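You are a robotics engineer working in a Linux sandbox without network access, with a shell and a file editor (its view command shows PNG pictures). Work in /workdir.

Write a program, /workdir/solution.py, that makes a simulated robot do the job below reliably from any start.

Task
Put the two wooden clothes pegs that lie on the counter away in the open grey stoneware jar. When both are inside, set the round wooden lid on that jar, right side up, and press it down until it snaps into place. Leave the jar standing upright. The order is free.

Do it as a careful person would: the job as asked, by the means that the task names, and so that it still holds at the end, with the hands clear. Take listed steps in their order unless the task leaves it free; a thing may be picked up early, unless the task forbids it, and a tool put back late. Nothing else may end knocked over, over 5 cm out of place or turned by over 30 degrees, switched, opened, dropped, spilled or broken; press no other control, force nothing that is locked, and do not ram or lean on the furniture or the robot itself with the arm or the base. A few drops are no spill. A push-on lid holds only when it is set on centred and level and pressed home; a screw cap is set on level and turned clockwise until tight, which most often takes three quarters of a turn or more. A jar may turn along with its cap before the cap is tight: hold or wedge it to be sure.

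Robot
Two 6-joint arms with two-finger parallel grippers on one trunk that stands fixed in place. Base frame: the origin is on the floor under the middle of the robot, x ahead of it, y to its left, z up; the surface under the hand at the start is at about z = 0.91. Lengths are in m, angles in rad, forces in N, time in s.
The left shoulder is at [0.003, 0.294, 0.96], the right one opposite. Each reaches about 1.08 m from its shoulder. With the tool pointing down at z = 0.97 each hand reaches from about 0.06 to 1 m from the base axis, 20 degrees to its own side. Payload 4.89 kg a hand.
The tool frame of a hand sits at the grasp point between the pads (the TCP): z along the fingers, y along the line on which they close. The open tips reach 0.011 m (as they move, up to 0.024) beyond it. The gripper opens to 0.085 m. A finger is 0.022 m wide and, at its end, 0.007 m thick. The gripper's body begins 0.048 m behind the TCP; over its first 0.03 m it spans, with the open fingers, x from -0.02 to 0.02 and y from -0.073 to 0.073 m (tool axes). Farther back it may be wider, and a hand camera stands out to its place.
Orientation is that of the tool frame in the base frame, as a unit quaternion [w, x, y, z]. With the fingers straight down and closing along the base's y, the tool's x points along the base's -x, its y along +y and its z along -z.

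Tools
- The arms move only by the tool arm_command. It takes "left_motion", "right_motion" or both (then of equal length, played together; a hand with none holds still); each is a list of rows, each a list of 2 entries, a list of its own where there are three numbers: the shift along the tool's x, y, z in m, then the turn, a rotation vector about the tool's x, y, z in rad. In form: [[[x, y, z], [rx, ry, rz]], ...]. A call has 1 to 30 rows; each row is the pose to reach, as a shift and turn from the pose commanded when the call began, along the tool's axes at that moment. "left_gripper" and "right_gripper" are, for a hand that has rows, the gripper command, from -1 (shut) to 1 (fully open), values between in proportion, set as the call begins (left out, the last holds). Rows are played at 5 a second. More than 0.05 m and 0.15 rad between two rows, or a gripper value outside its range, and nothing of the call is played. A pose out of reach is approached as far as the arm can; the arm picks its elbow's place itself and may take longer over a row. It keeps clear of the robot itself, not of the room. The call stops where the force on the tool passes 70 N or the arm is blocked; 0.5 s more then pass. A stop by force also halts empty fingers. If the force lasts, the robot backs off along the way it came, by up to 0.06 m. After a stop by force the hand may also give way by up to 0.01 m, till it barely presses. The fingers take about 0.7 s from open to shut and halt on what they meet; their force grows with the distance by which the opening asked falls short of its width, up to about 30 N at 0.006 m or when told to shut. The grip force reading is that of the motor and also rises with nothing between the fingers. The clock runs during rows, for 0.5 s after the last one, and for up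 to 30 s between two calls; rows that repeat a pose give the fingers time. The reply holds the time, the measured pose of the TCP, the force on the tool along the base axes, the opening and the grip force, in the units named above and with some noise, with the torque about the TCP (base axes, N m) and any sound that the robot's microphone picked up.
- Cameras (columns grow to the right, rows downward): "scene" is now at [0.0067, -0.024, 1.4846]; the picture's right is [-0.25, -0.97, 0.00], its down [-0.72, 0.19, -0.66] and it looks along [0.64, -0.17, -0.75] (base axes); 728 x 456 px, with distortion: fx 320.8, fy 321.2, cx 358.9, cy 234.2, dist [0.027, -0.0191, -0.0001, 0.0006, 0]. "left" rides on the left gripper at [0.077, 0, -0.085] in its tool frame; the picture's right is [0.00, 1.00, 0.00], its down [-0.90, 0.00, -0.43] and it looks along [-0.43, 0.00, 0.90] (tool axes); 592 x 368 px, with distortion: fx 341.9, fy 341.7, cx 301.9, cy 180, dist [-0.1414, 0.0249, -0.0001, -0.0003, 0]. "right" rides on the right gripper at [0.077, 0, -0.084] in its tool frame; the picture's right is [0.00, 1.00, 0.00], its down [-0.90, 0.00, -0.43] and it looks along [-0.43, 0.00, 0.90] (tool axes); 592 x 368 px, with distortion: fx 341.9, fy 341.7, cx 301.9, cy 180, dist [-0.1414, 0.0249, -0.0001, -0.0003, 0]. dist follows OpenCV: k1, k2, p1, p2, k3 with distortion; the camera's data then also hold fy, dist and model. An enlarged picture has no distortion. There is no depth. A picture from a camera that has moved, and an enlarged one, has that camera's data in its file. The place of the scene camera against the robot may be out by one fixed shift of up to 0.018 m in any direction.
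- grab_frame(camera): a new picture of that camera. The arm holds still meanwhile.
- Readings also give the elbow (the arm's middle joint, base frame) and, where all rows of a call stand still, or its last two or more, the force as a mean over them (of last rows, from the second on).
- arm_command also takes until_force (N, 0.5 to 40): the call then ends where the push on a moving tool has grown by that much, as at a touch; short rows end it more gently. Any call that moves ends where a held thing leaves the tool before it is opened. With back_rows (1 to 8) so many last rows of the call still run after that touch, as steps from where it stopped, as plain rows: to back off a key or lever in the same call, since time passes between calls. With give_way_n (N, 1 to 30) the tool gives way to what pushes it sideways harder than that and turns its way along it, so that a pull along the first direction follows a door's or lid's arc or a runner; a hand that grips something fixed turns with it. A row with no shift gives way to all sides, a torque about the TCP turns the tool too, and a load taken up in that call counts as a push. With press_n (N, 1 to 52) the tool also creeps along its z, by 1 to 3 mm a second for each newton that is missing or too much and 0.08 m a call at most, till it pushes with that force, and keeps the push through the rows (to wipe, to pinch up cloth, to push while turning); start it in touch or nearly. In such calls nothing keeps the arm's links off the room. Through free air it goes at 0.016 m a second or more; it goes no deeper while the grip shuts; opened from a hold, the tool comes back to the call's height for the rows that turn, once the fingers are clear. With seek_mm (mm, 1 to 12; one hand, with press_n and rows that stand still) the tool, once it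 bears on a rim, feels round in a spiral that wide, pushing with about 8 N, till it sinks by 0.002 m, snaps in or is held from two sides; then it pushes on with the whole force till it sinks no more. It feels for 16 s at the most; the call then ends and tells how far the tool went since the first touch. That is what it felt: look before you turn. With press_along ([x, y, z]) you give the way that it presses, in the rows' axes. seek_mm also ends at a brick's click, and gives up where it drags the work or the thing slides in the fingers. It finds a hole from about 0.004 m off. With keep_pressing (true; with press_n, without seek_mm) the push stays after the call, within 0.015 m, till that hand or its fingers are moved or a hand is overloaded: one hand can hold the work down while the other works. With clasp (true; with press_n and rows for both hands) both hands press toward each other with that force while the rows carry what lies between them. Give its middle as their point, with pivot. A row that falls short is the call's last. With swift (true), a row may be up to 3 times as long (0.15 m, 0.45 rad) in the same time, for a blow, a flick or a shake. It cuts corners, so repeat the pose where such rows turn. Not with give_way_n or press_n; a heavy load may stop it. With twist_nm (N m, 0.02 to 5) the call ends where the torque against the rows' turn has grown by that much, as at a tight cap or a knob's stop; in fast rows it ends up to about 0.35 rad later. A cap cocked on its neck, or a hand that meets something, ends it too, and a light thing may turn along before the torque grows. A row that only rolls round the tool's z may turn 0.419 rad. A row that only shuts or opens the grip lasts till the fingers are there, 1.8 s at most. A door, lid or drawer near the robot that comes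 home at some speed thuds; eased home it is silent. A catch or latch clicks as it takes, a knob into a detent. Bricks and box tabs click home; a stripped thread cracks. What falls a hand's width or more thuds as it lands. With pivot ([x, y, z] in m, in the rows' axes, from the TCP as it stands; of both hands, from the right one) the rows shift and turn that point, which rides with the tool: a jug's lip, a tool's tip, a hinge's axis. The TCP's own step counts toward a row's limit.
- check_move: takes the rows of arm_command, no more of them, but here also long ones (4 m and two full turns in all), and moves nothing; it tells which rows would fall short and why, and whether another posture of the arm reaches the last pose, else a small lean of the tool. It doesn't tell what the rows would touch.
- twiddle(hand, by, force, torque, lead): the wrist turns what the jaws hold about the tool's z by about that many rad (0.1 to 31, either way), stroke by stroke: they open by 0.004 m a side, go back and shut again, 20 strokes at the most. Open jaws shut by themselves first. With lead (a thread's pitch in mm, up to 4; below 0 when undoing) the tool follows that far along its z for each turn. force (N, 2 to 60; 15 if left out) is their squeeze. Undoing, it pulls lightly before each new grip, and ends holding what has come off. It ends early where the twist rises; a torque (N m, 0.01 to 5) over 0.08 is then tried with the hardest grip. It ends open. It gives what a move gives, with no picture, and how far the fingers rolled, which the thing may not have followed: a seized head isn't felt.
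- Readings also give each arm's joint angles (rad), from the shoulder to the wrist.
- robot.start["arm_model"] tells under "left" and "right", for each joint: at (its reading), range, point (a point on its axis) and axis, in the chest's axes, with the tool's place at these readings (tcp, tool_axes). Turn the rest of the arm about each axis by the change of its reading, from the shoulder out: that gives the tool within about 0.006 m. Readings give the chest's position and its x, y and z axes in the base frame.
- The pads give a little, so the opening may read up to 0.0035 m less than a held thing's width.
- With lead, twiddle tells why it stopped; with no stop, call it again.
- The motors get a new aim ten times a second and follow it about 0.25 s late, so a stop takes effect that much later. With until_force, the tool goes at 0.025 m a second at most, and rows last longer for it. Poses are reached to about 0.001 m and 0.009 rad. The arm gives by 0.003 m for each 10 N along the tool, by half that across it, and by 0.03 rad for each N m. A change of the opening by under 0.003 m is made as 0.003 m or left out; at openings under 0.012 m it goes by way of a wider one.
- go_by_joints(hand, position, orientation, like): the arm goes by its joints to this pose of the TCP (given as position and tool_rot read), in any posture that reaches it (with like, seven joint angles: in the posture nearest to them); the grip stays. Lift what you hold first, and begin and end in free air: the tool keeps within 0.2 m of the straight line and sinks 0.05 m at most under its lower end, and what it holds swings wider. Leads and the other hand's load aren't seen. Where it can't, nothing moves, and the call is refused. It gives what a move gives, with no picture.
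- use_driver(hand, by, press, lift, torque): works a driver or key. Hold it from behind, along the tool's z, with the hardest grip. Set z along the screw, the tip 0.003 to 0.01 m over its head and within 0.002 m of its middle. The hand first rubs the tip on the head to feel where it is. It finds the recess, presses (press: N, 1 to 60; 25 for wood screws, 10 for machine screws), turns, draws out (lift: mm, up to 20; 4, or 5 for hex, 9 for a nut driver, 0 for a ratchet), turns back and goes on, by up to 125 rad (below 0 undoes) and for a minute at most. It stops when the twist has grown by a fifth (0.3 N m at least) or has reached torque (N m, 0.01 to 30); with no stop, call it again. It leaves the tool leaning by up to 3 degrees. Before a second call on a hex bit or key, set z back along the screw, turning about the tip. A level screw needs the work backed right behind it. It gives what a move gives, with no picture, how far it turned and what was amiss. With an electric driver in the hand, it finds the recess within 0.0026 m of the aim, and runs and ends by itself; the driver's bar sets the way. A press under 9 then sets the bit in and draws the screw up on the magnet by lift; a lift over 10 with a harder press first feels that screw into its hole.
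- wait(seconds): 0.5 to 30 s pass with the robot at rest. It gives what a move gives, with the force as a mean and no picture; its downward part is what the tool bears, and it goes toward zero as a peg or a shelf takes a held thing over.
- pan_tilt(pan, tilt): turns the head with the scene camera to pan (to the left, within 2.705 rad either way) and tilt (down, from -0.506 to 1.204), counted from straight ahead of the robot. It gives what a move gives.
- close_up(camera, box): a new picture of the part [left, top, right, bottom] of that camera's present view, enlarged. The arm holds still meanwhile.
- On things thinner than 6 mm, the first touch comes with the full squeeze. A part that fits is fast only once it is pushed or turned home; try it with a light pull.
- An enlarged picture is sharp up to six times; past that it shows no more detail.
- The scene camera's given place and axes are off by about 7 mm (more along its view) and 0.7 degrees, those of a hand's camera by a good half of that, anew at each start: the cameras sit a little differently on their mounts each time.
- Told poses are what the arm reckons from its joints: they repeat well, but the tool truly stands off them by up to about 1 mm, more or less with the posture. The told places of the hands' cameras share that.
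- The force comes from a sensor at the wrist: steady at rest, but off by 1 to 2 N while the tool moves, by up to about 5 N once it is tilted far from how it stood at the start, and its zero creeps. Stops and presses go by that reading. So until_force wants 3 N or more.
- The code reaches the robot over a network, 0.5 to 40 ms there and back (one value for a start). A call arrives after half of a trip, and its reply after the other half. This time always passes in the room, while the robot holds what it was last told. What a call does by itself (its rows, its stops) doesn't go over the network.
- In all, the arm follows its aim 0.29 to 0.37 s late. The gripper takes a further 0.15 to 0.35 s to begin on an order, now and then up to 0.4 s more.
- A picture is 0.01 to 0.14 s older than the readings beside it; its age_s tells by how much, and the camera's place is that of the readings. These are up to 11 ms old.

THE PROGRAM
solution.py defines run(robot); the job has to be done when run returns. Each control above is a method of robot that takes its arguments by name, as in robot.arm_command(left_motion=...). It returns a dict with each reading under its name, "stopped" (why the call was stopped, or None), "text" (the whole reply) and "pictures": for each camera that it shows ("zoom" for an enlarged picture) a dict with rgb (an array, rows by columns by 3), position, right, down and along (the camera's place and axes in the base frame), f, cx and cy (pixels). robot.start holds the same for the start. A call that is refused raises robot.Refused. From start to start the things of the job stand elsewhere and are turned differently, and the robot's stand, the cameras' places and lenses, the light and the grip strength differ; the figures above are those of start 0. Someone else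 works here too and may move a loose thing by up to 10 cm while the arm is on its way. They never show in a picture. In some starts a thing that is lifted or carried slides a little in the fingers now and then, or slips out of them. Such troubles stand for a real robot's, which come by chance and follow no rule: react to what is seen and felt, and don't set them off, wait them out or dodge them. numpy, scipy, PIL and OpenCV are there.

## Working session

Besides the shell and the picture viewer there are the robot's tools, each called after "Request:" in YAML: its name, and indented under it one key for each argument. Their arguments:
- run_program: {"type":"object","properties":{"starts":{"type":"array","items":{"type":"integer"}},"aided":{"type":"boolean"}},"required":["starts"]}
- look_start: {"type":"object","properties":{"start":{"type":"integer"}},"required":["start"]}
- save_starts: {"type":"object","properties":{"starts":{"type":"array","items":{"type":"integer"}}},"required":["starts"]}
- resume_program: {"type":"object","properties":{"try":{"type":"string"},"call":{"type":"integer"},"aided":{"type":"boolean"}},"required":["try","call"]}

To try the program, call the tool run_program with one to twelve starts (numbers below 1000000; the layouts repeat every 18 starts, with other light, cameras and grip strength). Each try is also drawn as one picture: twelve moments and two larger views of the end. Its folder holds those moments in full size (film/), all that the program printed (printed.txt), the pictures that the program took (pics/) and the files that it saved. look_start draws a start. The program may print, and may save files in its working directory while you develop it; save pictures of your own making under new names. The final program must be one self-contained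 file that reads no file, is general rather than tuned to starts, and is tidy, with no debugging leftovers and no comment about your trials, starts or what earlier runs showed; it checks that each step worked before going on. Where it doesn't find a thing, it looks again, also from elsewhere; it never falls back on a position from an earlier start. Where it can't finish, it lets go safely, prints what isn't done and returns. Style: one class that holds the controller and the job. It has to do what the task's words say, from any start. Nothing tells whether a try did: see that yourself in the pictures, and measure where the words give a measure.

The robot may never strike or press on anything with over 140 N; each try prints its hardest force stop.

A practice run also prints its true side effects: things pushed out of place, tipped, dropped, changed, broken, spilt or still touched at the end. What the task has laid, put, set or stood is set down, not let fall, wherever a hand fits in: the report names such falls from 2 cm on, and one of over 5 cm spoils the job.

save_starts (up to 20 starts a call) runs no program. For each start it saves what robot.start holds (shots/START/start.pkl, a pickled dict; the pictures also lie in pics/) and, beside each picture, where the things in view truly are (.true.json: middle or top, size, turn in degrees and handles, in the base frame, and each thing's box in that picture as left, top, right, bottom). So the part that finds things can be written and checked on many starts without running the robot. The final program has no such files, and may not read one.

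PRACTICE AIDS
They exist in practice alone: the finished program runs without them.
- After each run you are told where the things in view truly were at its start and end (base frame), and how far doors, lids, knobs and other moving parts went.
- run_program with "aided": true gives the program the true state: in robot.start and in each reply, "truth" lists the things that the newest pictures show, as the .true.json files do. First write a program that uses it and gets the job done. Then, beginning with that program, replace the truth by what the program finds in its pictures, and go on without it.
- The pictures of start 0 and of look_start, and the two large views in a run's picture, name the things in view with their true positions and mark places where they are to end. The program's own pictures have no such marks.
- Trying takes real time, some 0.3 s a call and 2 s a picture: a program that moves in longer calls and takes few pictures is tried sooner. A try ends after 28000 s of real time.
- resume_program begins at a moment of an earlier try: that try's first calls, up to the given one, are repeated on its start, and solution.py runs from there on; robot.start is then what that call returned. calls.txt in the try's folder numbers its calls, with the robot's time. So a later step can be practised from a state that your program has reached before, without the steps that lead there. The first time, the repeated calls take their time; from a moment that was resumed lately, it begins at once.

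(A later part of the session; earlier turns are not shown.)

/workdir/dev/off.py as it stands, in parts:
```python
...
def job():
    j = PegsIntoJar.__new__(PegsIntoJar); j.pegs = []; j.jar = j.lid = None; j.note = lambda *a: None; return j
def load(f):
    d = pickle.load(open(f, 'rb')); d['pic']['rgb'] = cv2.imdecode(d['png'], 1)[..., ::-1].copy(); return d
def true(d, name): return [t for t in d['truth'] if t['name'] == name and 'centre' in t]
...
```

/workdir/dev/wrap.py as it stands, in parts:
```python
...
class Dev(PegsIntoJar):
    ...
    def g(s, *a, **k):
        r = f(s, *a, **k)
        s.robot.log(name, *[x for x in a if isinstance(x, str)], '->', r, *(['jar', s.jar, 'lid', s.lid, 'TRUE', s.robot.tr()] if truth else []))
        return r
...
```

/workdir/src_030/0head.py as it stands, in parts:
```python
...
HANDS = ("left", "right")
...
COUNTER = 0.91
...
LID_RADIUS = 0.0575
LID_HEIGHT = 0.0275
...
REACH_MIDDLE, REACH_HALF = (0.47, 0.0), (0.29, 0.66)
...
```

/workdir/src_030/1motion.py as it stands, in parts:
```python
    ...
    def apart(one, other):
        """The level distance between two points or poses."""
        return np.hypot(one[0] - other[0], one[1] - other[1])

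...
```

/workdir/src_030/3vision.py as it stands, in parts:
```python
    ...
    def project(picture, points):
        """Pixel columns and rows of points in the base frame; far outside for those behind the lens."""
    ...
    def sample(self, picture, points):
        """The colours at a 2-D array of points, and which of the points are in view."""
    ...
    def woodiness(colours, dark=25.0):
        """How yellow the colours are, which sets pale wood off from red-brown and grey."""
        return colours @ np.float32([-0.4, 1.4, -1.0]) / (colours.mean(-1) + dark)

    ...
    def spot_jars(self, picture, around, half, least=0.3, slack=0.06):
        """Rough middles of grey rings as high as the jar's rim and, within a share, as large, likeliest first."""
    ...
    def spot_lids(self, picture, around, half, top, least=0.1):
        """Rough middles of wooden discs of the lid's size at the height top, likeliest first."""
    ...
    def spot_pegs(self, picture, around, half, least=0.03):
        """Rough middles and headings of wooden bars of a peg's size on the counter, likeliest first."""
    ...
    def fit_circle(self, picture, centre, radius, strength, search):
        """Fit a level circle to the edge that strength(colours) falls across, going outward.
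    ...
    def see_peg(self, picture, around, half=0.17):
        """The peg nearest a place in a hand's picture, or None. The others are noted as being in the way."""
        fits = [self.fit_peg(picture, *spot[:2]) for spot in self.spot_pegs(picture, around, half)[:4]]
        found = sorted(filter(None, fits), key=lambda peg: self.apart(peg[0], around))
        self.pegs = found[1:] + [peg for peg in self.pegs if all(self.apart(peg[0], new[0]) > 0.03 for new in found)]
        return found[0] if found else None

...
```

Request:
save_starts:
  starts: [500,501,502,503,504,505,506,507,508,509,510,511,512,513,514,515,516,517,518,519]

```text
shots/500: start.pkl, pics/000_scene.true.json, pics/000_right.true.json, pics/000_left.true.json
shots/501: start.pkl, pics/000_scene.true.json, pics/000_right.true.json, pics/000_left.true.json
shots/502: start.pkl, pics/000_scene.true.json, pics/000_right.true.json, pics/000_left.true.json
shots/503: start.pkl, pics/000_scene.true.json, pics/000_right.true.json, pics/000_left.true.json
shots/504: start.pkl, pics/000_scene.true.json, pics/000_right.true.json, pics/000_left.true.json
shots/505: start.pkl, pics/000_scene.true.json, pics/000_right.true.json, pics/000_left.true.json
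shots/506: start.pkl, pics/000_scene.true.json, pics/000_right.true.json, pics/000_left.true.json
shots/507: start.pkl, pics/000_scene.true.json, pics/000_right.true.json, pics/000_left.true.json
shots/508: start.pkl, pics/000_scene.true.json, pics/000_right.true.json, pics/000_left.true.json
shots/509: start.pkl, pics/000_scene.true.json, pics/000_right.true.json, pics/000_left.true.json
shots/510: start.pkl, pics/000_scene.true.json, pics/000_right.true.json, pics/000_left.true.json
shots/511: start.pkl, pics/000_scene.true.json, pics/000_right.true.json, pics/000_left.true.json
shots/512: start.pkl, pics/000_scene.true.json, pics/000_right.true.json, pics/000_left.true.json
shots/513: start.pkl, pics/000_scene.true.json, pics/000_right.true.json, pics/000_left.true.json
shots/514: start.pkl, pics/000_scene.true.json, pics/000_right.true.json, pics/000_left.true.json
shots/515: start.pkl, pics/000_scene.true.json, pics/000_right.true.json, pics/000_left.true.json
shots/516: start.pkl, pics/000_scene.true.json, pics/000_right.true.json, pics/000_left.true.json
shots/517: start.pkl, pics/000_scene.true.json, pics/000_right.true.json, pics/000_left.true.json
shots/518: start.pkl, pics/000_scene.true.json, pics/000_right.true.json, pics/000_left.true.json
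shots/519: start.pkl, pics/000_scene.true.json, pics/000_right.true.json, pics/000_left.true.json
```

Request:
save_starts:
  starts: [520,521,522,523,524,525,526,527,528,529,530,531,532,533,534,535,536,537,538,539]

```text
shots/520: start.pkl, pics/000_scene.true.json, pics/000_right.true.json, pics/000_left.true.json
shots/521: start.pkl, pics/000_scene.true.json, pics/000_right.true.json, pics/000_left.true.json
shots/522: start.pkl, pics/000_scene.true.json, pics/000_right.true.json, pics/000_left.true.json
shots/523: start.pkl, pics/000_scene.true.json, pics/000_right.true.json, pics/000_left.true.json
shots/524: start.pkl, pics/000_scene.true.json, pics/000_right.true.json, pics/000_left.true.json
shots/525: start.pkl, pics/000_scene.true.json, pics/000_right.true.json, pics/000_left.true.json
shots/526: start.pkl, pics/000_scene.true.json, pics/000_right.true.json, pics/000_left.true.json
shots/527: start.pkl, pics/000_scene.true.json, pics/000_right.true.json, pics/000_left.true.json
shots/528: start.pkl, pics/000_scene.true.json, pics/000_right.true.json, pics/000_left.true.json
shots/529: start.pkl, pics/000_scene.true.json, pics/000_right.true.json, pics/000_left.true.json
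shots/530: start.pkl, pics/000_scene.true.json, pics/000_right.true.json, pics/000_left.true.json
shots/531: start.pkl, pics/000_scene.true.json, pics/000_right.true.json, pics/000_left.true.json
shots/532: start.pkl, pics/000_scene.true.json, pics/000_right.true.json, pics/000_left.true.json
shots/533: start.pkl, pics/000_scene.true.json, pics/000_right.true.json, pics/000_left.true.json
shots/534: start.pkl, pics/000_scene.true.json, pics/000_right.true.json, pics/000_left.true.json
shots/535: start.pkl, pics/000_scene.true.json, pics/000_right.true.json, pics/000_left.true.json
shots/536: start.pkl, pics/000_scene.true.json, pics/000_right.true.json, pics/000_left.true.json
shots/537: start.pkl, pics/000_scene.true.json, pics/000_right.true.json, pics/000_left.true.json
shots/538: start.pkl, pics/000_scene.true.json, pics/000_right.true.json, pics/000_left.true.json
shots/539: start.pkl, pics/000_scene.true.json, pics/000_right.true.json, pics/000_left.true.json
```

Request:
save_starts:
  starts: [540,541,542,543,544,545,546,547,548,549,550,551,552,553,554,555,556,557,558,559]

```text
shots/540: start.pkl, pics/000_scene.true.json, pics/000_right.true.json, pics/000_left.true.json
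shots/541: start.pkl, pics/000_scene.true.json, pics/000_right.true.json, pics/000_left.true.json
shots/542: start.pkl, pics/000_scene.true.json, pics/000_right.true.json, pics/000_left.true.json
shots/543: start.pkl, pics/000_scene.true.json, pics/000_right.true.json, pics/000_left.true.json
shots/544: start.pkl, pics/000_scene.true.json, pics/000_right.true.json, pics/000_left.true.json
shots/545: start.pkl, pics/000_scene.true.json, pics/000_right.true.json, pics/000_left.true.json
shots/546: start.pkl, pics/000_scene.true.json, pics/000_right.true.json, pics/000_left.true.json
shots/547: start.pkl, pics/000_scene.true.json, pics/000_right.true.json, pics/000_left.true.json
shots/548: start.pkl, pics/000_scene.true.json, pics/000_right.true.json, pics/000_left.true.json
shots/549: start.pkl, pics/000_scene.true.json, pics/000_right.true.json, pics/000_left.true.json
shots/550: start.pkl, pics/000_scene.true.json, pics/000_right.true.json, pics/000_left.true.json
shots/551: start.pkl, pics/000_scene.true.json, pics/000_right.true.json, pics/000_left.true.json
shots/552: start.pkl, pics/000_scene.true.json, pics/000_right.true.json, pics/000_left.true.json
shots/553: start.pkl, pics/000_scene.true.json, pics/000_right.true.json, pics/000_left.true.json
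shots/554: start.pkl, pics/000_scene.true.json, pics/000_right.true.json, pics/000_left.true.json
shots/555: start.pkl, pics/000_scene.true.json, pics/000_right.true.json, pics/000_left.true.json
shots/556: start.pkl, pics/000_scene.true.json, pics/000_right.true.json, pics/000_left.true.json
shots/557: start.pkl, pics/000_scene.true.json, pics/000_right.true.json, pics/000_left.true.json
shots/558: start.pkl, pics/000_scene.true.json, pics/000_right.true.json, pics/000_left.true.json
shots/559: start.pkl, pics/000_scene.true.json, pics/000_right.true.json, pics/000_left.true.json
```

Request:
save_starts:
  starts: [560,561,562,563,564,565,566,567,568,569,570,571,572,573,574,575,576,577,578,579]

```text
shots/560: start.pkl, pics/000_scene.true.json, pics/000_right.true.json, pics/000_left.true.json
shots/561: start.pkl, pics/000_scene.true.json, pics/000_right.true.json, pics/000_left.true.json
shots/562: start.pkl, pics/000_scene.true.json, pics/000_right.true.json, pics/000_left.true.json
shots/563: start.pkl, pics/000_scene.true.json, pics/000_right.true.json, pics/000_left.true.json
shots/564: start.pkl, pics/000_scene.true.json, pics/000_right.true.json, pics/000_left.true.json
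shots/565: start.pkl, pics/000_scene.true.json, pics/000_right.true.json, pics/000_left.true.json
shots/566: start.pkl, pics/000_scene.true.json, pics/000_right.true.json, pics/000_left.true.json
shots/567: start.pkl, pics/000_scene.true.json, pics/000_right.true.json, pics/000_left.true.json
shots/568: start.pkl, pics/000_scene.true.json, pics/000_right.true.json, pics/000_left.true.json
shots/569: start.pkl, pics/000_scene.true.json, pics/000_right.true.json, pics/000_left.true.json
shots/570: start.pkl, pics/000_scene.true.json, pics/000_right.true.json, pics/000_left.true.json
shots/571: start.pkl, pics/000_scene.true.json, pics/000_right.true.json, pics/000_left.true.json
shots/572: start.pkl, pics/000_scene.true.json, pics/000_right.true.json, pics/000_left.true.json
shots/573: start.pkl, pics/000_scene.true.json, pics/000_right.true.json, pics/000_left.true.json
shots/574: start.pkl, pics/000_scene.true.json, pics/000_right.true.json, pics/000_left.true.json
shots/575: start.pkl, pics/000_scene.true.json, pics/000_right.true.json, pics/000_left.true.json
shots/576: start.pkl, pics/000_scene.true.json, pics/000_right.true.json, pics/000_left.true.json
shots/577: start.pkl, pics/000_scene.true.json, pics/000_right.true.json, pics/000_left.true.json
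shots/578: start.pkl, pics/000_scene.true.json, pics/000_right.true.json, pics/000_left.true.json
shots/579: start.pkl, pics/000_scene.true.json, pics/000_right.true.json, pics/000_left.true.json
```

Request:
save_starts:
  starts: [580,581,582,583,584,585,586,587,588,589,590,591,592,593,594,595,596,597,598,599]

```text
shots/580: start.pkl, pics/000_scene.true.json, pics/000_right.true.json, pics/000_left.true.json
shots/581: start.pkl, pics/000_scene.true.json, pics/000_right.true.json, pics/000_left.true.json
shots/582: start.pkl, pics/000_scene.true.json, pics/000_right.true.json, pics/000_left.true.json
shots/583: start.pkl, pics/000_scene.true.json, pics/000_right.true.json, pics/000_left.true.json
shots/584: start.pkl, pics/000_scene.true.json, pics/000_right.true.json, pics/000_left.true.json
shots/585: start.pkl, pics/000_scene.true.json, pics/000_right.true.json, pics/000_left.true.json
shots/586: start.pkl, pics/000_scene.true.json, pics/000_right.true.json, pics/000_left.true.json
shots/587: start.pkl, pics/000_scene.true.json, pics/000_right.true.json, pics/000_left.true.json
shots/588: start.pkl, pics/000_scene.true.json, pics/000_right.true.json, pics/000_left.true.json
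shots/589: start.pkl, pics/000_scene.true.json, pics/000_right.true.json, pics/000_left.true.json
shots/590: start.pkl, pics/000_scene.true.json, pics/000_right.true.json, pics/000_left.true.json
shots/591: start.pkl, pics/000_scene.true.json, pics/000_right.true.json, pics/000_left.true.json
shots/592: start.pkl, pics/000_scene.true.json, pics/000_right.true.json, pics/000_left.true.json
shots/593: start.pkl, pics/000_scene.true.json, pics/000_right.true.json, pics/000_left.true.json
shots/594: start.pkl, pics/000_scene.true.json, pics/000_right.true.json, pics/000_left.true.json
shots/595: start.pkl, pics/000_scene.true.json, pics/000_right.true.json, pics/000_left.true.json
shots/596: start.pkl, pics/000_scene.true.json, pics/000_right.true.json, pics/000_left.true.json
shots/597: start.pkl, pics/000_scene.true.json, pics/000_right.true.json, pics/000_left.true.json
shots/598: start.pkl, pics/000_scene.true.json, pics/000_right.true.json, pics/000_left.true.json
shots/599: start.pkl, pics/000_scene.true.json, pics/000_right.true.json, pics/000_left.true.json
```

```bash
cd /workdir; cat > dev/margins.py <<'E'
import sys; sys.path.insert(0,'/workdir/dev')
from off import *
from multiprocessing import Pool
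cv2.setNumThreads(1)
def one(s):
    st=pickle.load(open('/workdir/shots/%d/start.pkl'%s,'rb')); j=job(); o={'s':s}
    def truth(c):
        t=json.load(open('/workdir/shots/%d/pics/000_%s.true.json'%(s,c))); t=t if isinstance(t,list) else next(v for v in t.values() if isinstance(v,list))
        return lambda n:[np.array(x['centre']) for x in t if x['name']==n and 'centre' in x]
    T=truth('scene'); p=st['pictures']['scene']; o['dark']=p['rgb'].mean(); o['-bright']=-p['rgb'].mean()
    for c in T('stoneware jar'):
        S=j.spot_jars(p,REACH_MIDDLE,REACH_HALF); g=[x for x in S if j.apart(x[0],c)<0.08]
        o['jar']=g[0][1] if g else 0; o['-jarerr']=-j.apart(g[0][0],c) if g else 0
    for c in T('lid'):
        o['lid']=max([x[1] for x in j.spot_lids(p,REACH_MIDDLE,REACH_HALF,COUNTER+LID_HEIGHT,0.03) if j.apart(x[0],c)<0.07],default=0)
    S=j.spot_pegs(p,REACH_MIDDLE,REACH_HALF,0.01)
    o['peg']=min([max([x[2] for x in S if j.apart(x[0],c)<0.05],default=0) for c in T('clothes peg')],default=9)
    for h in HANDS:
        T=truth(h); p=st['pictures'][h]; inview=lambda c,r:j.sample(p,(c+r*np.array([[1,0,0],[-1,0,0],[0,1,0],[0,-1,0]]))[None])[1].all() and j.project(p,c)[1]<220
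        for c in T('clothes peg'):
            if inview(c,0.05):
                N=[]; j.note=lambda n,a:N.append(a); j.see_peg(p,c); N=[a for a in N if j.apart(a[2:4],c)<0.025]
                o['fit']=min(o.get('fit',9),max([a[0] for a in N],default=0)); o['pale']=min(o.get('pale',9),max([a[1] for a in N],default=0))
        for c in T('lid'):
            if inview(c,0.07):
                c[2]=COUNTER+LID_HEIGHT; o['lidshare']=j.fit_circle(p,c,LID_RADIUS,lambda k:4*j.woodiness(k,100.),0.014)[2]
    return o
with Pool() as P: R=P.map(one,range(500,600))
for k in 'dark -bright jar -jarerr lid peg fit pale lidshare'.split():
    V=sorted((r[k],r['s']) for r in R if k in r); print(k,len(V),'med %.3f'%V[len(V)//2][0],' '.join('%d:%.3f'%(s,v) for v,s in V[:6]))
E
python3 dev/margins.py
```

```text
dark 100 med 69.834 581:55.526 505:56.043 557:58.300 574:59.411 543:60.727 570:60.836
-bright 100 med -69.713 530:-87.586 577:-86.443 536:-83.291 554:-81.107 560:-80.726 597:-80.704
jar 100 med 0.849 562:0.734 541:0.762 576:0.764 551:0.773 592:0.789 512:0.792
-jarerr 100 med -0.014 558:-0.033 579:-0.032 524:-0.032 577:-0.032 551:-0.029 501:-0.029
lid 100 med 0.196 517:0.161 544:0.163 508:0.169 504:0.171 568:0.172 546:0.174
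peg 100 med 0.072 572:0.043 556:0.046 546:0.051 518:0.052 580:0.052 596:0.052
fit 92 med 0.791 511:0.652 583:0.684 558:0.684 567:0.701 523:0.713 595:0.713
pale 92 med 2.108 527:1.197 577:1.309 583:1.332 540:1.574 516:1.596 580:1.684
lidshare 99 med 0.650 515:0.194 502:0.217 558:0.217 578:0.261 591:0.272 510:0.283
```

Request:
run_program:
  starts: [511,583,558,527,577,515,502,572,581,530,517,578]
  aided: true

```text
start 511: the program ran to its end; ended at 276 s after 210 calls; force stops 0; side effects: none; picture: runs/036_start511/film.png
truly, at the start (base frame, m): clothes peg middle [0.386, -0.013, 0.915], turned -127.0 degrees; clothes peg middle [0.403, -0.293, 0.915], turned -8.0 degrees; stoneware jar middle [0.571, -0.014, 0.971], turned -122.0 degrees; lid middle [0.46, 0.15, 0.924], turned -90.0 degrees; clothes peg leg middle [0.389, -0.021, 0.915], turned to -0.0 degrees (shut 0.0, open 16.0); clothes peg leg middle [0.409, -0.286, 0.915], turned to -0.0 degrees (shut 0.0, open 16.0)
truly, at the end (base frame, m): stoneware jar middle [0.57, -0.02, 0.971], turned -122.0 degrees; lid middle [0.57, -0.02, 1.036], turned -91.0 degrees; radish seed dish middle [0.68, -0.34, 0.933], turned -90.0 degrees; kitchen scale tare button middle [0.568, -0.571, 0.929], slid to -0.0 (shut 0.0, open 0.002)
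truly, parts that move: clothes peg leg turns from 0 (shut) to 16 (open) degrees: -0 at the start, -0 to -0 on the way, -0 at the end; clothes peg leg turns from 0 (shut) to 16 (open) degrees: -0 at the start, -0 to -0 on the way, -0 at the end; clothes peg leg turns from 0 (shut) to 16 (open) degrees: -0 at the start, -0 to -0 on the way, -0 at the end; seed cupboard drawer slides from 0 (shut) to 475 (open) mm: 0 at the start, 0 to 0 on the way, 0 at the end; right crockery cupboard door turns from 0 (shut) to 108 (open) degrees: 0 at the start, 0 to 0 on the way, 0 at the end; clothes peg leg turns from 0 (shut) to 16 (open) degrees: -0 at the start, -0 to -0 on the way, -0 at the end; clothes peg leg turns from 0 (shut) to 16 (open) degrees: -0 at the start, -0 to -0 on the way, -0 at the end; clothes peg leg turns from 0 (shut) to 16 (open) degrees: -0 at the start, -0 to -0 on the way, -0 at the end
Done: both pegs are in the jar and its lid has snapped into place.

start 583: the program ran to its end; ended at 244 s after 189 calls; force stops 0; side effects: none; picture: runs/036_start583/film.png
truly, at the start (base frame, m): clothes peg middle [0.386, -0.013, 0.915], turned -127.0 degrees; clothes peg middle [0.403, -0.293, 0.915], turned -8.0 degrees; stoneware jar middle [0.571, -0.014, 0.971], turned -122.0 degrees; clothes peg leg middle [0.409, -0.286, 0.915], turned to -0.0 degrees (shut 0.0, open 16.0); radish seed dish middle [0.68, -0.34, 0.933], turned -90.0 degrees; lid middle [0.46, 0.15, 0.924], turned -90.0 degrees; mesh lid middle [0.7, -0.1, 0.919], turned -90.0 degrees; clothes peg leg middle [0.389, -0.021, 0.915], turned to -0.0 degrees (shut 0.0, open 16.0); kitchen scale middle [0.65, -0.51, 0.919], turned -86.0 degrees; measuring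 cup middle [0.83, -0.235, 0.936], turned 10.0 degrees; kitchen scale tare button middle [0.568, -0.571, 0.929], slid to -0.0 (shut 0.0, open 0.002)
truly, at the end (base frame, m): stoneware jar middle [0.571, -0.018, 0.971], turned -122.0 degrees; lid middle [0.571, -0.018, 1.036], turned -91.0 degrees; radish seed dish middle [0.68, -0.34, 0.933], turned -90.0 degrees
truly, parts that move: clothes peg leg turns from 0 (shut) to 16 (open) degrees: -0 at the start, -0 to -0 on the way, -0 at the end; clothes peg leg turns from 0 (shut) to 16 (open) degrees: -0 at the start, -0 to -0 on the way, -0 at the end; kitchen scale tare button slides from 0 (shut) to 2 (open) mm: -0 at the start, -0 to -0 on the way, -0 at the end; clothes peg leg turns from 0 (shut) to 16 (open) degrees: -0 at the start, -0 to -0 on the way, -0 at the end; seed cupboard drawer slides from 0 (shut) to 475 (open) mm: 0 at the start, 0 to 0 on the way, 0 at the end; right crockery cupboard door turns from 0 (shut) to 108 (open) degrees: 0 at the start, 0 to 0 on the way, 0 at the end; clothes peg leg turns from 0 (shut) to 16 (open) degrees: -0 at the start, -0 to -0 on the way, -0 at the end; clothes peg leg turns from 0 (shut) to 16 (open) degrees: -0 at the start, -0 to -0 on the way, -0 at the end
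Done: both pegs are in the jar and its lid has snapped into place.

start 558: the program ran to its end; ended at 278 s after 214 calls; force stops 0; side effects: none; picture: runs/036_start558/film.png
truly, at the start (base frame, m): clothes peg middle [0.465, 0.02, 0.915], turned -70.0 degrees; clothes peg middle [0.424, -0.381, 0.915], turned 47.0 degrees; stoneware jar middle [0.618, -0.01, 0.971], turned 55.0 degrees; lid middle [0.51, 0.2, 0.924], turned -90.0 degrees; rag middle [0.718, 0.282, 0.915], its own corners [[0.575, 0.359, 0.911], [0.674, 0.145, 0.911], [0.825, 0.189, 0.924], [0.636, 0.331, 0.914]], 61% lying open; clothes peg leg middle [0.473, 0.018, 0.915], turned to -0.0 degrees (shut 0.0, open 16.0); radish seed pouch middle [0.82, 0.164, 0.973]; clothes peg leg middle [0.421, -0.372, 0.915], turned to -0.0 degrees (shut 0.0, open 16.0)
truly, at the end (base frame, m): stoneware jar middle [0.62, -0.015, 0.971], turned 54.0 degrees; kitchen scale tare button middle [0.618, -0.521, 0.929], slid to -0.0 (shut 0.0, open 0.002); lid middle [0.62, -0.015, 1.036], turned -89.0 degrees
truly, parts that move: clothes peg leg turns from 0 (shut) to 16 (open) degrees: -0 at the start, -0 to -0 on the way, -0 at the end; clothes peg leg turns from 0 (shut) to 16 (open) degrees: -0 at the start, -0 to -0 on the way, -0 at the end; clothes peg leg turns from 0 (shut) to 16 (open) degrees: -0 at the start, -0 to -0 on the way, -0 at the end; kitchen scale tare button slides from 0 (shut) to 2 (open) mm: -0 at the start, -0 to -0 on the way, -0 at the end; seed cupboard drawer slides from 0 (shut) to 475 (open) mm: 0 at the start, 0 to 0 on the way, 0 at the end; clothes peg leg turns from 0 (shut) to 16 (open) degrees: -0 at the start, -0 to -0 on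 the way, -0 at the end; clothes peg leg turns from 0 (shut) to 16 (open) degrees: -0 at the start, -0 to -0 on the way, -0 at the end; clothes peg leg turns from 0 (shut) to 16 (open) degrees: -0 at the start, -0 to -0 on the way, -0 at the end
Done: both pegs are in the jar and its lid has snapped into place.

start 527: the program ran to its end; ended at 302 s after 229 calls; force stops 0; side effects: none; picture: runs/036_start527/film.png
truly, at the start (base frame, m): clothes peg middle [0.482, -0.072, 0.915], turned 76.0 degrees; clothes peg middle [0.355, -0.074, 0.915], turned 117.0 degrees; stoneware jar middle [0.588, 0.049, 0.971], turned 90.0 degrees; lid middle [0.46, 0.2, 0.924], turned -90.0 degrees; clothes peg leg middle [0.347, -0.074, 0.915], turned to -0.0 degrees (shut 0.0, open 16.0); clothes peg leg middle [0.475, -0.066, 0.915], turned to -0.0 degrees (shut 0.0, open 16.0); rag middle [0.668, 0.282, 0.915], its own corners [[0.525, 0.359, 0.911], [0.624, 0.145, 0.911], [0.775, 0.189, 0.924], [0.586, 0.331, 0.914]], 61% lying open
truly, at the end (base frame, m): stoneware jar middle [0.589, 0.045, 0.971], turned 88.0 degrees; lid middle [0.589, 0.045, 1.036], turned -89.0 degrees; kitchen scale tare button middle [0.568, -0.521, 0.929], slid to -0.0 (shut 0.0, open 0.002); radish seed dish middle [0.68, -0.29, 0.933], turned -90.0 degrees; kitchen scale middle [0.65, -0.46, 0.919], turned -86.0 degrees; rag middle [0.668, 0.282, 0.915], its own corners [[0.525, 0.359, 0.911], [0.624, 0.145, 0.911], [0.775, 0.189, 0.924], [0.586, 0.331, 0.914]], 61% lying open
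truly, parts that move: clothes peg leg turns from 0 (shut) to 16 (open) degrees: -0 at the start, -0 to -0 on the way, -0 at the end; clothes peg leg turns from 0 (shut) to 16 (open) degrees: -0 at the start, -0 to -0 on the way, -0 at the end; kitchen scale tare button slides from 0 (shut) to 2 (open) mm: -0 at the start, -0 to -0 on the way, -0 at the end; seed cupboard drawer slides from 0 (shut) to 475 (open) mm: 0 at the start, 0 to 0 on the way, 0 at the end; clothes peg leg turns from 0 (shut) to 16 (open) degrees: -0 at the start, -0 to -0 on the way, -0 at the end; right crockery cupboard door turns from 0 (shut) to 108 (open) degrees: 0 at the start, 0 to 0 on the way, 0 at the end; clothes peg leg turns from 0 (shut) to 16 (open) degrees: -0 at the start, -0 to -0 on the way, -0 at the end; clothes peg leg turns from 0 (shut) to 16 (open) degrees: -0 at the start, -0 to -0 on the way, -0 at the end
Done: both pegs are in the jar and its lid has snapped into place.

start 577: the program ran to its end; ended at 312 s after 234 calls; force stops 0; side effects: none; picture: runs/036_start577/film.png
truly, at the start (base frame, m): clothes peg middle [0.501, 0.055, 0.915], turned 9.0 degrees; clothes peg middle [0.45, -0.24, 0.915], turned 31.0 degrees; stoneware jar middle [0.63, 0.074, 0.971], turned -102.0 degrees; lid middle [0.51, 0.25, 0.924], turned -90.0 degrees; clothes peg leg middle [0.45, -0.231, 0.915], turned to -0.0 degrees (shut 0.0, open 16.0); clothes peg leg middle [0.504, 0.063, 0.915], turned to -0.0 degrees (shut 0.0, open 16.0)
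truly, at the end (base frame, m): stoneware jar middle [0.631, 0.067, 0.971], turned -104.0 degrees; lid middle [0.631, 0.067, 1.036], turned -89.0 degrees; kitchen scale tare button middle [0.618, -0.471, 0.929], slid to -0.0 (shut 0.0, open 0.002)
truly, parts that move: clothes peg leg turns from 0 (shut) to 16 (open) degrees: -0 at the start, -0 to -0 on the way, -0 at the end; clothes peg leg turns from 0 (shut) to 16 (open) degrees: -0 at the start, -0 to -0 on the way, -0 at the end; clothes peg leg turns from 0 (shut) to 16 (open) degrees: -0 at the start, -0 to -0 on the way, -0 at the end; kitchen scale tare button slides from 0 (shut) to 2 (open) mm: -0 at the start, -0 to -0 on the way, -0 at the end; seed cupboard drawer slides from 0 (shut) to 475 (open) mm: 0 at the start, 0 to 0 on the way, 0 at the end; clothes peg leg turns from 0 (shut) to 16 (open) degrees: -0 at the start, -0 to -0 on the way, -0 at the end; clothes peg leg turns from 0 (shut) to 16 (open) degrees: -0 at the start, -0 to -0 on the way, -0 at the end; clothes peg leg turns from 0 (shut) to 16 (open) degrees: -0 at the start, -0 to -0 on the way, -0 at the end
Done: both pegs are in the jar and its lid has snapped into place.

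start 515: the program ran to its end; ended at 272 s after 205 calls; force stops 0; side effects: none; picture: runs/036_start515/film.png
truly, at the start (base frame, m): clothes peg middle [0.398, -0.094, 0.915], turned 148.0 degrees; clothes peg middle [0.407, -0.304, 0.915], turned -50.0 degrees; stoneware jar middle [0.56, 0.079, 0.971], turned 3.0 degrees; lid middle [0.46, 0.25, 0.924], turned -90.0 degrees; clothes peg leg middle [0.39, -0.098, 0.915], turned to -0.0 degrees (shut 0.0, open 16.0); clothes peg leg middle [0.416, -0.303, 0.915], turned to -0.0 degrees (shut 0.0, open 16.0); radish seed pouch middle [0.77, 0.214, 0.973]; rag middle [0.668, 0.332, 0.915], its own corners [[0.525, 0.409, 0.911], [0.624, 0.195, 0.911], [0.775, 0.239, 0.924], [0.586, 0.381, 0.914]], 61% lying open; mesh lid middle [0.7, 0.0, 0.919], turned -90.0 degrees
truly, at the end (base frame, m): stoneware jar middle [0.559, 0.075, 0.971], turned 3.0 degrees; lid middle [0.559, 0.075, 1.036], turned -89.0 degrees; kitchen scale tare button middle [0.568, -0.471, 0.929], slid to -0.0 (shut 0.0, open 0.002); kitchen scale middle [0.65, -0.41, 0.919], turned -86.0 degrees; radish seed dish middle [0.68, -0.24, 0.933], turned -90.0 degrees; rag middle [0.668, 0.332, 0.915], its own corners [[0.525, 0.409, 0.911], [0.624, 0.195, 0.911], [0.775, 0.239, 0.924], [0.586, 0.381, 0.914]], 61% lying open
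truly, parts that move: clothes peg leg turns from 0 (shut) to 16 (open) degrees: -0 at the start, -0 to -0 on the way, -0 at the end; clothes peg leg turns from 0 (shut) to 16 (open) degrees: -0 at the start, -0 to -0 on the way, -0 at the end; kitchen scale tare button slides from 0 (shut) to 2 (open) mm: -0 at the start, -0 to -0 on the way, -0 at the end; clothes peg leg turns from 0 (shut) to 16 (open) degrees: -0 at the start, -0 to -0 on the way, -0 at the end; seed cupboard drawer slides from 0 (shut) to 475 (open) mm: 0 at the start, 0 to 0 on the way, 0 at the end; dial turns from 0 (shut) to 355 (open) degrees: 0 at the start, 0 to 0 on the way, 0 at the end; clothes peg leg turns from 0 (shut) to 16 (open) degrees: -0 at the start, -0 to -0 on the way, -0 at the end; clothes peg leg turns from 0 (shut) to 16 (open) degrees: -0 at the start, -0 to -0 on the way, -0 at the end
Done: both pegs are in the jar and its lid has snapped into place.

start 502: the program ran to its end; ended at 258 s after 189 calls; force stops 0; side effects: none; picture: runs/036_start502/film.png
truly, at the start (base frame, m): clothes peg middle [0.418, 0.034, 0.915], turned -174.0 degrees; clothes peg middle [0.246, -0.188, 0.915], turned 97.0 degrees; stoneware jar middle [0.551, 0.029, 0.971], turned 11.0 degrees; lid middle [0.46, 0.25, 0.924], turned -90.0 degrees; clothes peg leg middle [0.414, 0.026, 0.915], turned to -0.0 degrees (shut 0.0, open 16.0); clothes peg leg middle [0.238, -0.184, 0.915], turned to -0.0 degrees (shut 0.0, open 16.0)
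truly, at the end (base frame, m): stoneware jar middle [0.553, 0.022, 0.971], turned 10.0 degrees; kitchen scale tare button middle [0.568, -0.471, 0.929], slid to -0.0 (shut 0.0, open 0.002); lid middle [0.553, 0.022, 1.036], turned -89.0 degrees; kitchen scale middle [0.65, -0.41, 0.919], turned -86.0 degrees; rag middle [0.668, 0.332, 0.915], its own corners [[0.525, 0.409, 0.911], [0.624, 0.195, 0.911], [0.775, 0.239, 0.924], [0.586, 0.381, 0.914]], 61% lying open; radish seed dish middle [0.68, -0.24, 0.933], turned -90.0 degrees
truly, parts that move: clothes peg leg turns from 0 (shut) to 16 (open) degrees: -0 at the start, -0 to -0 on the way, -0 at the end; clothes peg leg turns from 0 (shut) to 16 (open) degrees: -0 at the start, -0 to -0 on the way, -0 at the end; kitchen scale tare button slides from 0 (shut) to 2 (open) mm: -0 at the start, -0 to -0 on the way, -0 at the end; clothes peg leg turns from 0 (shut) to 16 (open) degrees: -0 at the start, -0 to -0 on the way, -0 at the end; seed cupboard drawer slides from 0 (shut) to 475 (open) mm: 0 at the start, 0 to 0 on the way, 0 at the end; clothes peg leg turns from 0 (shut) to 16 (open) degrees: -0 at the start, -0 to -0 on the way, -0 at the end; clothes peg leg turns from 0 (shut) to 16 (open) degrees: -0 at the start, -0 to -0 on the way, -0 at the end; clothes peg leg turns from 0 (shut) to 16 (open) degrees: -0 at the start, -0 to -0 on the way, -0 at the end
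Done: both pegs are in the jar and its lid has snapped into place.

start 572: the program ran to its end; ended at 299 s after 246 calls; force stops 0; side effects: none; picture: runs/036_start572/film.png
truly, at the start (base frame, m): clothes peg middle [0.417, -0.205, 0.915], turned 101.0 degrees; clothes peg middle [0.27, -0.302, 0.915], turned 162.0 degrees; stoneware jar middle [0.557, 0.002, 0.971], turned 171.0 degrees; clothes peg leg middle [0.408, -0.202, 0.915], turned to -0.0 degrees (shut 0.0, open 16.0); lid middle [0.46, 0.2, 0.924], turned -90.0 degrees; clothes peg leg middle [0.263, -0.307, 0.915], turned to -0.0 degrees (shut 0.0, open 16.0)
truly, at the end (base frame, m): stoneware jar middle [0.558, -0.004, 0.971], turned 170.0 degrees; kitchen scale tare button middle [0.568, -0.521, 0.929], slid to -0.0 (shut 0.0, open 0.002); lid middle [0.558, -0.004, 1.036], turned -88.0 degrees; radish seed dish middle [0.68, -0.29, 0.933], turned -90.0 degrees; kitchen scale middle [0.65, -0.46, 0.919], turned -86.0 degrees; rag middle [0.668, 0.282, 0.915], its own corners [[0.525, 0.359, 0.911], [0.624, 0.145, 0.911], [0.775, 0.189, 0.924], [0.586, 0.331, 0.914]], 61% lying open
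truly, parts that move: clothes peg leg turns from 0 (shut) to 16 (open) degrees: -0 at the start, -0 to -0 on the way, -0 at the end; clothes peg leg turns from 0 (shut) to 16 (open) degrees: -0 at the start, -0 to -0 on the way, -0 at the end; kitchen scale tare button slides from 0 (shut) to 2 (open) mm: -0 at the start, -0 to -0 on the way, -0 at the end; clothes peg leg turns from 0 (shut) to 16 (open) degrees: -0 at the start, -0 to -0 on the way, -0 at the end; seed cupboard drawer slides from 0 (shut) to 475 (open) mm: 0 at the start, 0 to 0 on the way, 0 at the end; clothes peg leg turns from 0 (shut) to 16 (open) degrees: -0 at the start, -0 to -0 on the way, -0 at the end; clothes peg leg turns from 0 (shut) to 16 (open) degrees: -0 at the start, -0 to -0 on the way, -0 at the end; clothes peg leg turns from 0 (shut) to 16 (open) degrees: -0 at the start, -0 to -0 on the way, -0 at the end
Done: both pegs are in the jar and its lid has snapped into place.

start 581: the program ran to its end; ended at 263 s after 210 calls; force stops 0; side effects: none; picture: runs/036_start581/film.png
truly, at the start (base frame, m): clothes peg middle [0.482, -0.072, 0.915], turned 76.0 degrees; clothes peg middle [0.355, -0.074, 0.915], turned 117.0 degrees; stoneware jar middle [0.588, 0.049, 0.971], turned 90.0 degrees; lid middle [0.46, 0.2, 0.924], turned -90.0 degrees; radish seed dish middle [0.68, -0.29, 0.933], turned -90.0 degrees; clothes peg leg middle [0.475, -0.066, 0.915], turned to -0.0 degrees (shut 0.0, open 16.0); clothes peg leg middle [0.347, -0.074, 0.915], turned to -0.0 degrees (shut 0.0, open 16.0); mesh lid middle [0.7, -0.05, 0.919], turned -90.0 degrees; kitchen scale middle [0.65, -0.46, 0.919], turned -86.0 degrees; measuring cup middle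 [0.83, -0.185, 0.936], turned 10.0 degrees; kitchen scale tare button middle [0.568, -0.521, 0.929], slid to -0.0 (shut 0.0, open 0.002); rag middle [0.668, 0.282, 0.915], its own corners [[0.525, 0.359, 0.911], [0.624, 0.145, 0.911], [0.775, 0.189, 0.924], [0.586, 0.331, 0.914]], 61% lying open
truly, at the end (base frame, m): stoneware jar middle [0.59, 0.045, 0.971], turned 87.0 degrees; lid middle [0.59, 0.045, 1.036], turned -89.0 degrees; kitchen scale tare button middle [0.568, -0.521, 0.929], slid to -0.0 (shut 0.0, open 0.002); radish seed dish middle [0.68, -0.29, 0.933], turned -90.0 degrees; kitchen scale middle [0.65, -0.46, 0.919], turned -86.0 degrees; rag middle [0.668, 0.282, 0.915], its own corners [[0.525, 0.359, 0.911], [0.624, 0.145, 0.911], [0.775, 0.189, 0.924], [0.586, 0.331, 0.914]], 61% lying open
truly, parts that move: clothes peg leg turns from 0 (shut) to 16 (open) degrees: -0 at the start, -0 to -0 on the way, -0 at the end; clothes peg leg turns from 0 (shut) to 16 (open) degrees: -0 at the start, -0 to -0 on the way, -0 at the end; kitchen scale tare button slides from 0 (shut) to 2 (open) mm: -0 at the start, -0 to -0 on the way, -0 at the end; seed cupboard drawer slides from 0 (shut) to 475 (open) mm: 0 at the start, 0 to 0 on the way, 0 at the end; right crockery cupboard door turns from 0 (shut) to 108 (open) degrees: 0 at the start, 0 to 0 on the way, 0 at the end; clothes peg leg turns from 0 (shut) to 16 (open) degrees: -0 at the start, -0 to -0 on the way, -0 at the end; clothes peg leg turns from 0 (shut) to 16 (open) degrees: -0 at the start, -0 to -0 on the way, -0 at the end; clothes peg leg turns from 0 (shut) to 16 (open) degrees: -0 at the start, -0 to -0 on the way, -0 at the end
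Done: both pegs are in the jar and its lid has snapped into place.

start 530: the program ran to its end; ended at 295 s after 208 calls; force stops 0; side effects: none; picture: runs/036_start530/film.png
truly, at the start (base frame, m): clothes peg middle [0.398, 0.08, 0.915], turned -74.0 degrees; clothes peg middle [0.378, -0.031, 0.915], turned -176.0 degrees; stoneware jar middle [0.56, -0.03, 0.971], turned -104.0 degrees; lid middle [0.46, 0.2, 0.924], turned -90.0 degrees; clothes peg leg middle [0.407, 0.078, 0.915], turned to -0.0 degrees (shut 0.0, open 16.0); clothes peg leg middle [0.374, -0.039, 0.915], turned to -0.0 degrees (shut 0.0, open 16.0); radish seed dish middle [0.68, -0.29, 0.933], turned -90.0 degrees; rag middle [0.668, 0.282, 0.915], its own corners [[0.525, 0.359, 0.911], [0.624, 0.145, 0.911], [0.775, 0.189, 0.924], [0.586, 0.331, 0.914]], 61% lying open; radish seed pouch middle [0.77, 0.164, 0.973]
truly, at the end (base frame, m): stoneware jar middle [0.561, -0.036, 0.971], turned -105.0 degrees; lid middle [0.561, -0.036, 1.036], turned -90.0 degrees; kitchen scale tare button middle [0.568, -0.521, 0.929], slid to -0.0 (shut 0.0, open 0.002); radish seed dish middle [0.68, -0.29, 0.933], turned -90.0 degrees; kitchen scale middle [0.65, -0.46, 0.919], turned -86.0 degrees; rag middle [0.668, 0.282, 0.915], its own corners [[0.525, 0.359, 0.911], [0.624, 0.145, 0.911], [0.775, 0.189, 0.924], [0.586, 0.331, 0.914]], 61% lying open
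truly, parts that move: clothes peg leg turns from 0 (shut) to 16 (open) degrees: -0 at the start, -0 to -0 on the way, -0 at the end; clothes peg leg turns from 0 (shut) to 16 (open) degrees: -0 at the start, -0 to -0 on the way, -0 at the end; kitchen scale tare button slides from 0 (shut) to 2 (open) mm: -0 at the start, -0 to -0 on the way, -0 at the end; clothes peg leg turns from 0 (shut) to 16 (open) degrees: -0 at the start, -0 to -0 on the way, -0 at the end; seed cupboard drawer slides from 0 (shut) to 475 (open) mm: 0 at the start, 0 to 0 on the way, 0 at the end; right crockery cupboard door turns from 0 (shut) to 108 (open) degrees: 0 at the start, 0 to 0 on the way, 0 at the end; clothes peg leg turns from 0 (shut) to 16 (open) degrees: -0 at the start, -0 to -0 on the way, -0 at the end; clothes peg leg turns from 0 (shut) to 16 (open) degrees: -0 at the start, -0 to -0 on the way, -0 at the end
Done: both pegs are in the jar and its lid has snapped into place.

start 517: the program ran to its end; ended at 279 s after 206 calls; force stops 0; side effects: none; picture: runs/036_start517/film.png
truly, at the start (base frame, m): clothes peg middle [0.379, -0.031, 0.915], turned -169.0 degrees; clothes peg middle [0.441, -0.494, 0.915], turned 116.0 degrees; stoneware jar middle [0.555, -0.012, 0.971], turned -139.0 degrees; lid middle [0.46, 0.15, 0.924], turned -90.0 degrees; clothes peg leg middle [0.376, -0.04, 0.915], turned to -0.0 degrees (shut 0.0, open 16.0); rag middle [0.668, 0.232, 0.915], its own corners [[0.525, 0.309, 0.911], [0.624, 0.095, 0.911], [0.775, 0.139, 0.924], [0.586, 0.281, 0.914]], 61% lying open; radish seed pouch middle [0.77, 0.114, 0.973]; mesh lid middle [0.7, -0.1, 0.919], turned -90.0 degrees
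truly, at the end (base frame, m): stoneware jar middle [0.555, -0.015, 0.971], turned -141.0 degrees; lid middle [0.555, -0.015, 1.036], turned -90.0 degrees; radish seed dish middle [0.68, -0.34, 0.933], turned -90.0 degrees; kitchen scale tare button middle [0.568, -0.571, 0.929], slid to -0.0 (shut 0.0, open 0.002)
truly, parts that move: clothes peg leg turns from 0 (shut) to 16 (open) degrees: -0 at the start, -0 to -0 on the way, -0 at the end; kitchen scale tare button slides from 0 (shut) to 2 (open) mm: -0 at the start, -0 to -0 on the way, -0 at the end; seed cupboard drawer slides from 0 (shut) to 475 (open) mm: 0 at the start, 0 to 0 on the way, 0 at the end; dial turns from 0 (shut) to 355 (open) degrees: 0 at the start, 0 to 0 on the way, 0 at the end; clothes peg leg turns from 0 (shut) to 16 (open) degrees: -0 at the start, -0 to -0 on the way, -0 at the end; clothes peg leg turns from 0 (shut) to 16 (open) degrees: -0 at the start, -0 to -0 on the way, -0 at the end; clothes peg leg turns from 0 (shut) to 16 (open) degrees: -0 at the start, -0 to -0 on the way, -0 at the end; clothes peg leg turns from 0 (shut) to 16 (open) degrees: -0 at the start, -0 to -0 on the way, -0 at the end
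Done: both pegs are in the jar and its lid has snapped into place.

start 578: the program ran to its end; ended at 296 s after 234 calls; force stops 0; side effects: none; picture: runs/036_start578/film.png
truly, at the start (base frame, m): clothes peg middle [0.338, -0.27, 0.915], turned -112.0 degrees; clothes peg middle [0.302, -0.118, 0.915], turned -61.0 degrees; stoneware jar middle [0.594, 0.02, 0.971], turned 91.0 degrees; clothes peg leg middle [0.343, -0.277, 0.915], turned to -0.0 degrees (shut 0.0, open 16.0); lid middle [0.46, 0.15, 0.924], turned -90.0 degrees; clothes peg leg middle [0.311, -0.118, 0.915], turned to -0.0 degrees (shut 0.0, open 16.0); mesh lid middle [0.7, -0.1, 0.919], turned -90.0 degrees; radish seed dish middle [0.68, -0.34, 0.933], turned -90.0 degrees
truly, at the end (base frame, m): stoneware jar middle [0.595, 0.015, 0.971], turned 90.0 degrees; radish seed dish middle [0.68, -0.34, 0.933], turned -90.0 degrees; lid middle [0.595, 0.015, 1.036], turned -90.0 degrees; kitchen scale tare button middle [0.568, -0.571, 0.929], slid to -0.0 (shut 0.0, open 0.002)
truly, parts that move: clothes peg leg turns from 0 (shut) to 16 (open) degrees: -0 at the start, -0 to -0 on the way, -0 at the end; clothes peg leg turns from 0 (shut) to 16 (open) degrees: -0 at the start, -0 to -0 on the way, -0 at the end; clothes peg leg turns from 0 (shut) to 16 (open) degrees: -0 at the start, -0 to -0 on the way, -0 at the end; seed cupboard drawer slides from 0 (shut) to 475 (open) mm: 0 at the start, 0 to 0 on the way, 0 at the end; clothes peg leg turns from 0 (shut) to 16 (open) degrees: -0 at the start, -0 to -0 on the way, -0 at the end; clothes peg leg turns from 0 (shut) to 16 (open) degrees: -0 at the start, -0 to -0 on the way, -0 at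 the end; clothes peg leg turns from 0 (shut) to 16 (open) degrees: -0 at the start, -0 to -0 on the way, -0 at the end; clothes peg leg turns from 0 (shut) to 16 (open) degrees: -0 at the start, -0 to -0 on the way, -0 at the end
Done: both pegs are in the jar and its lid has snapped into place.
```

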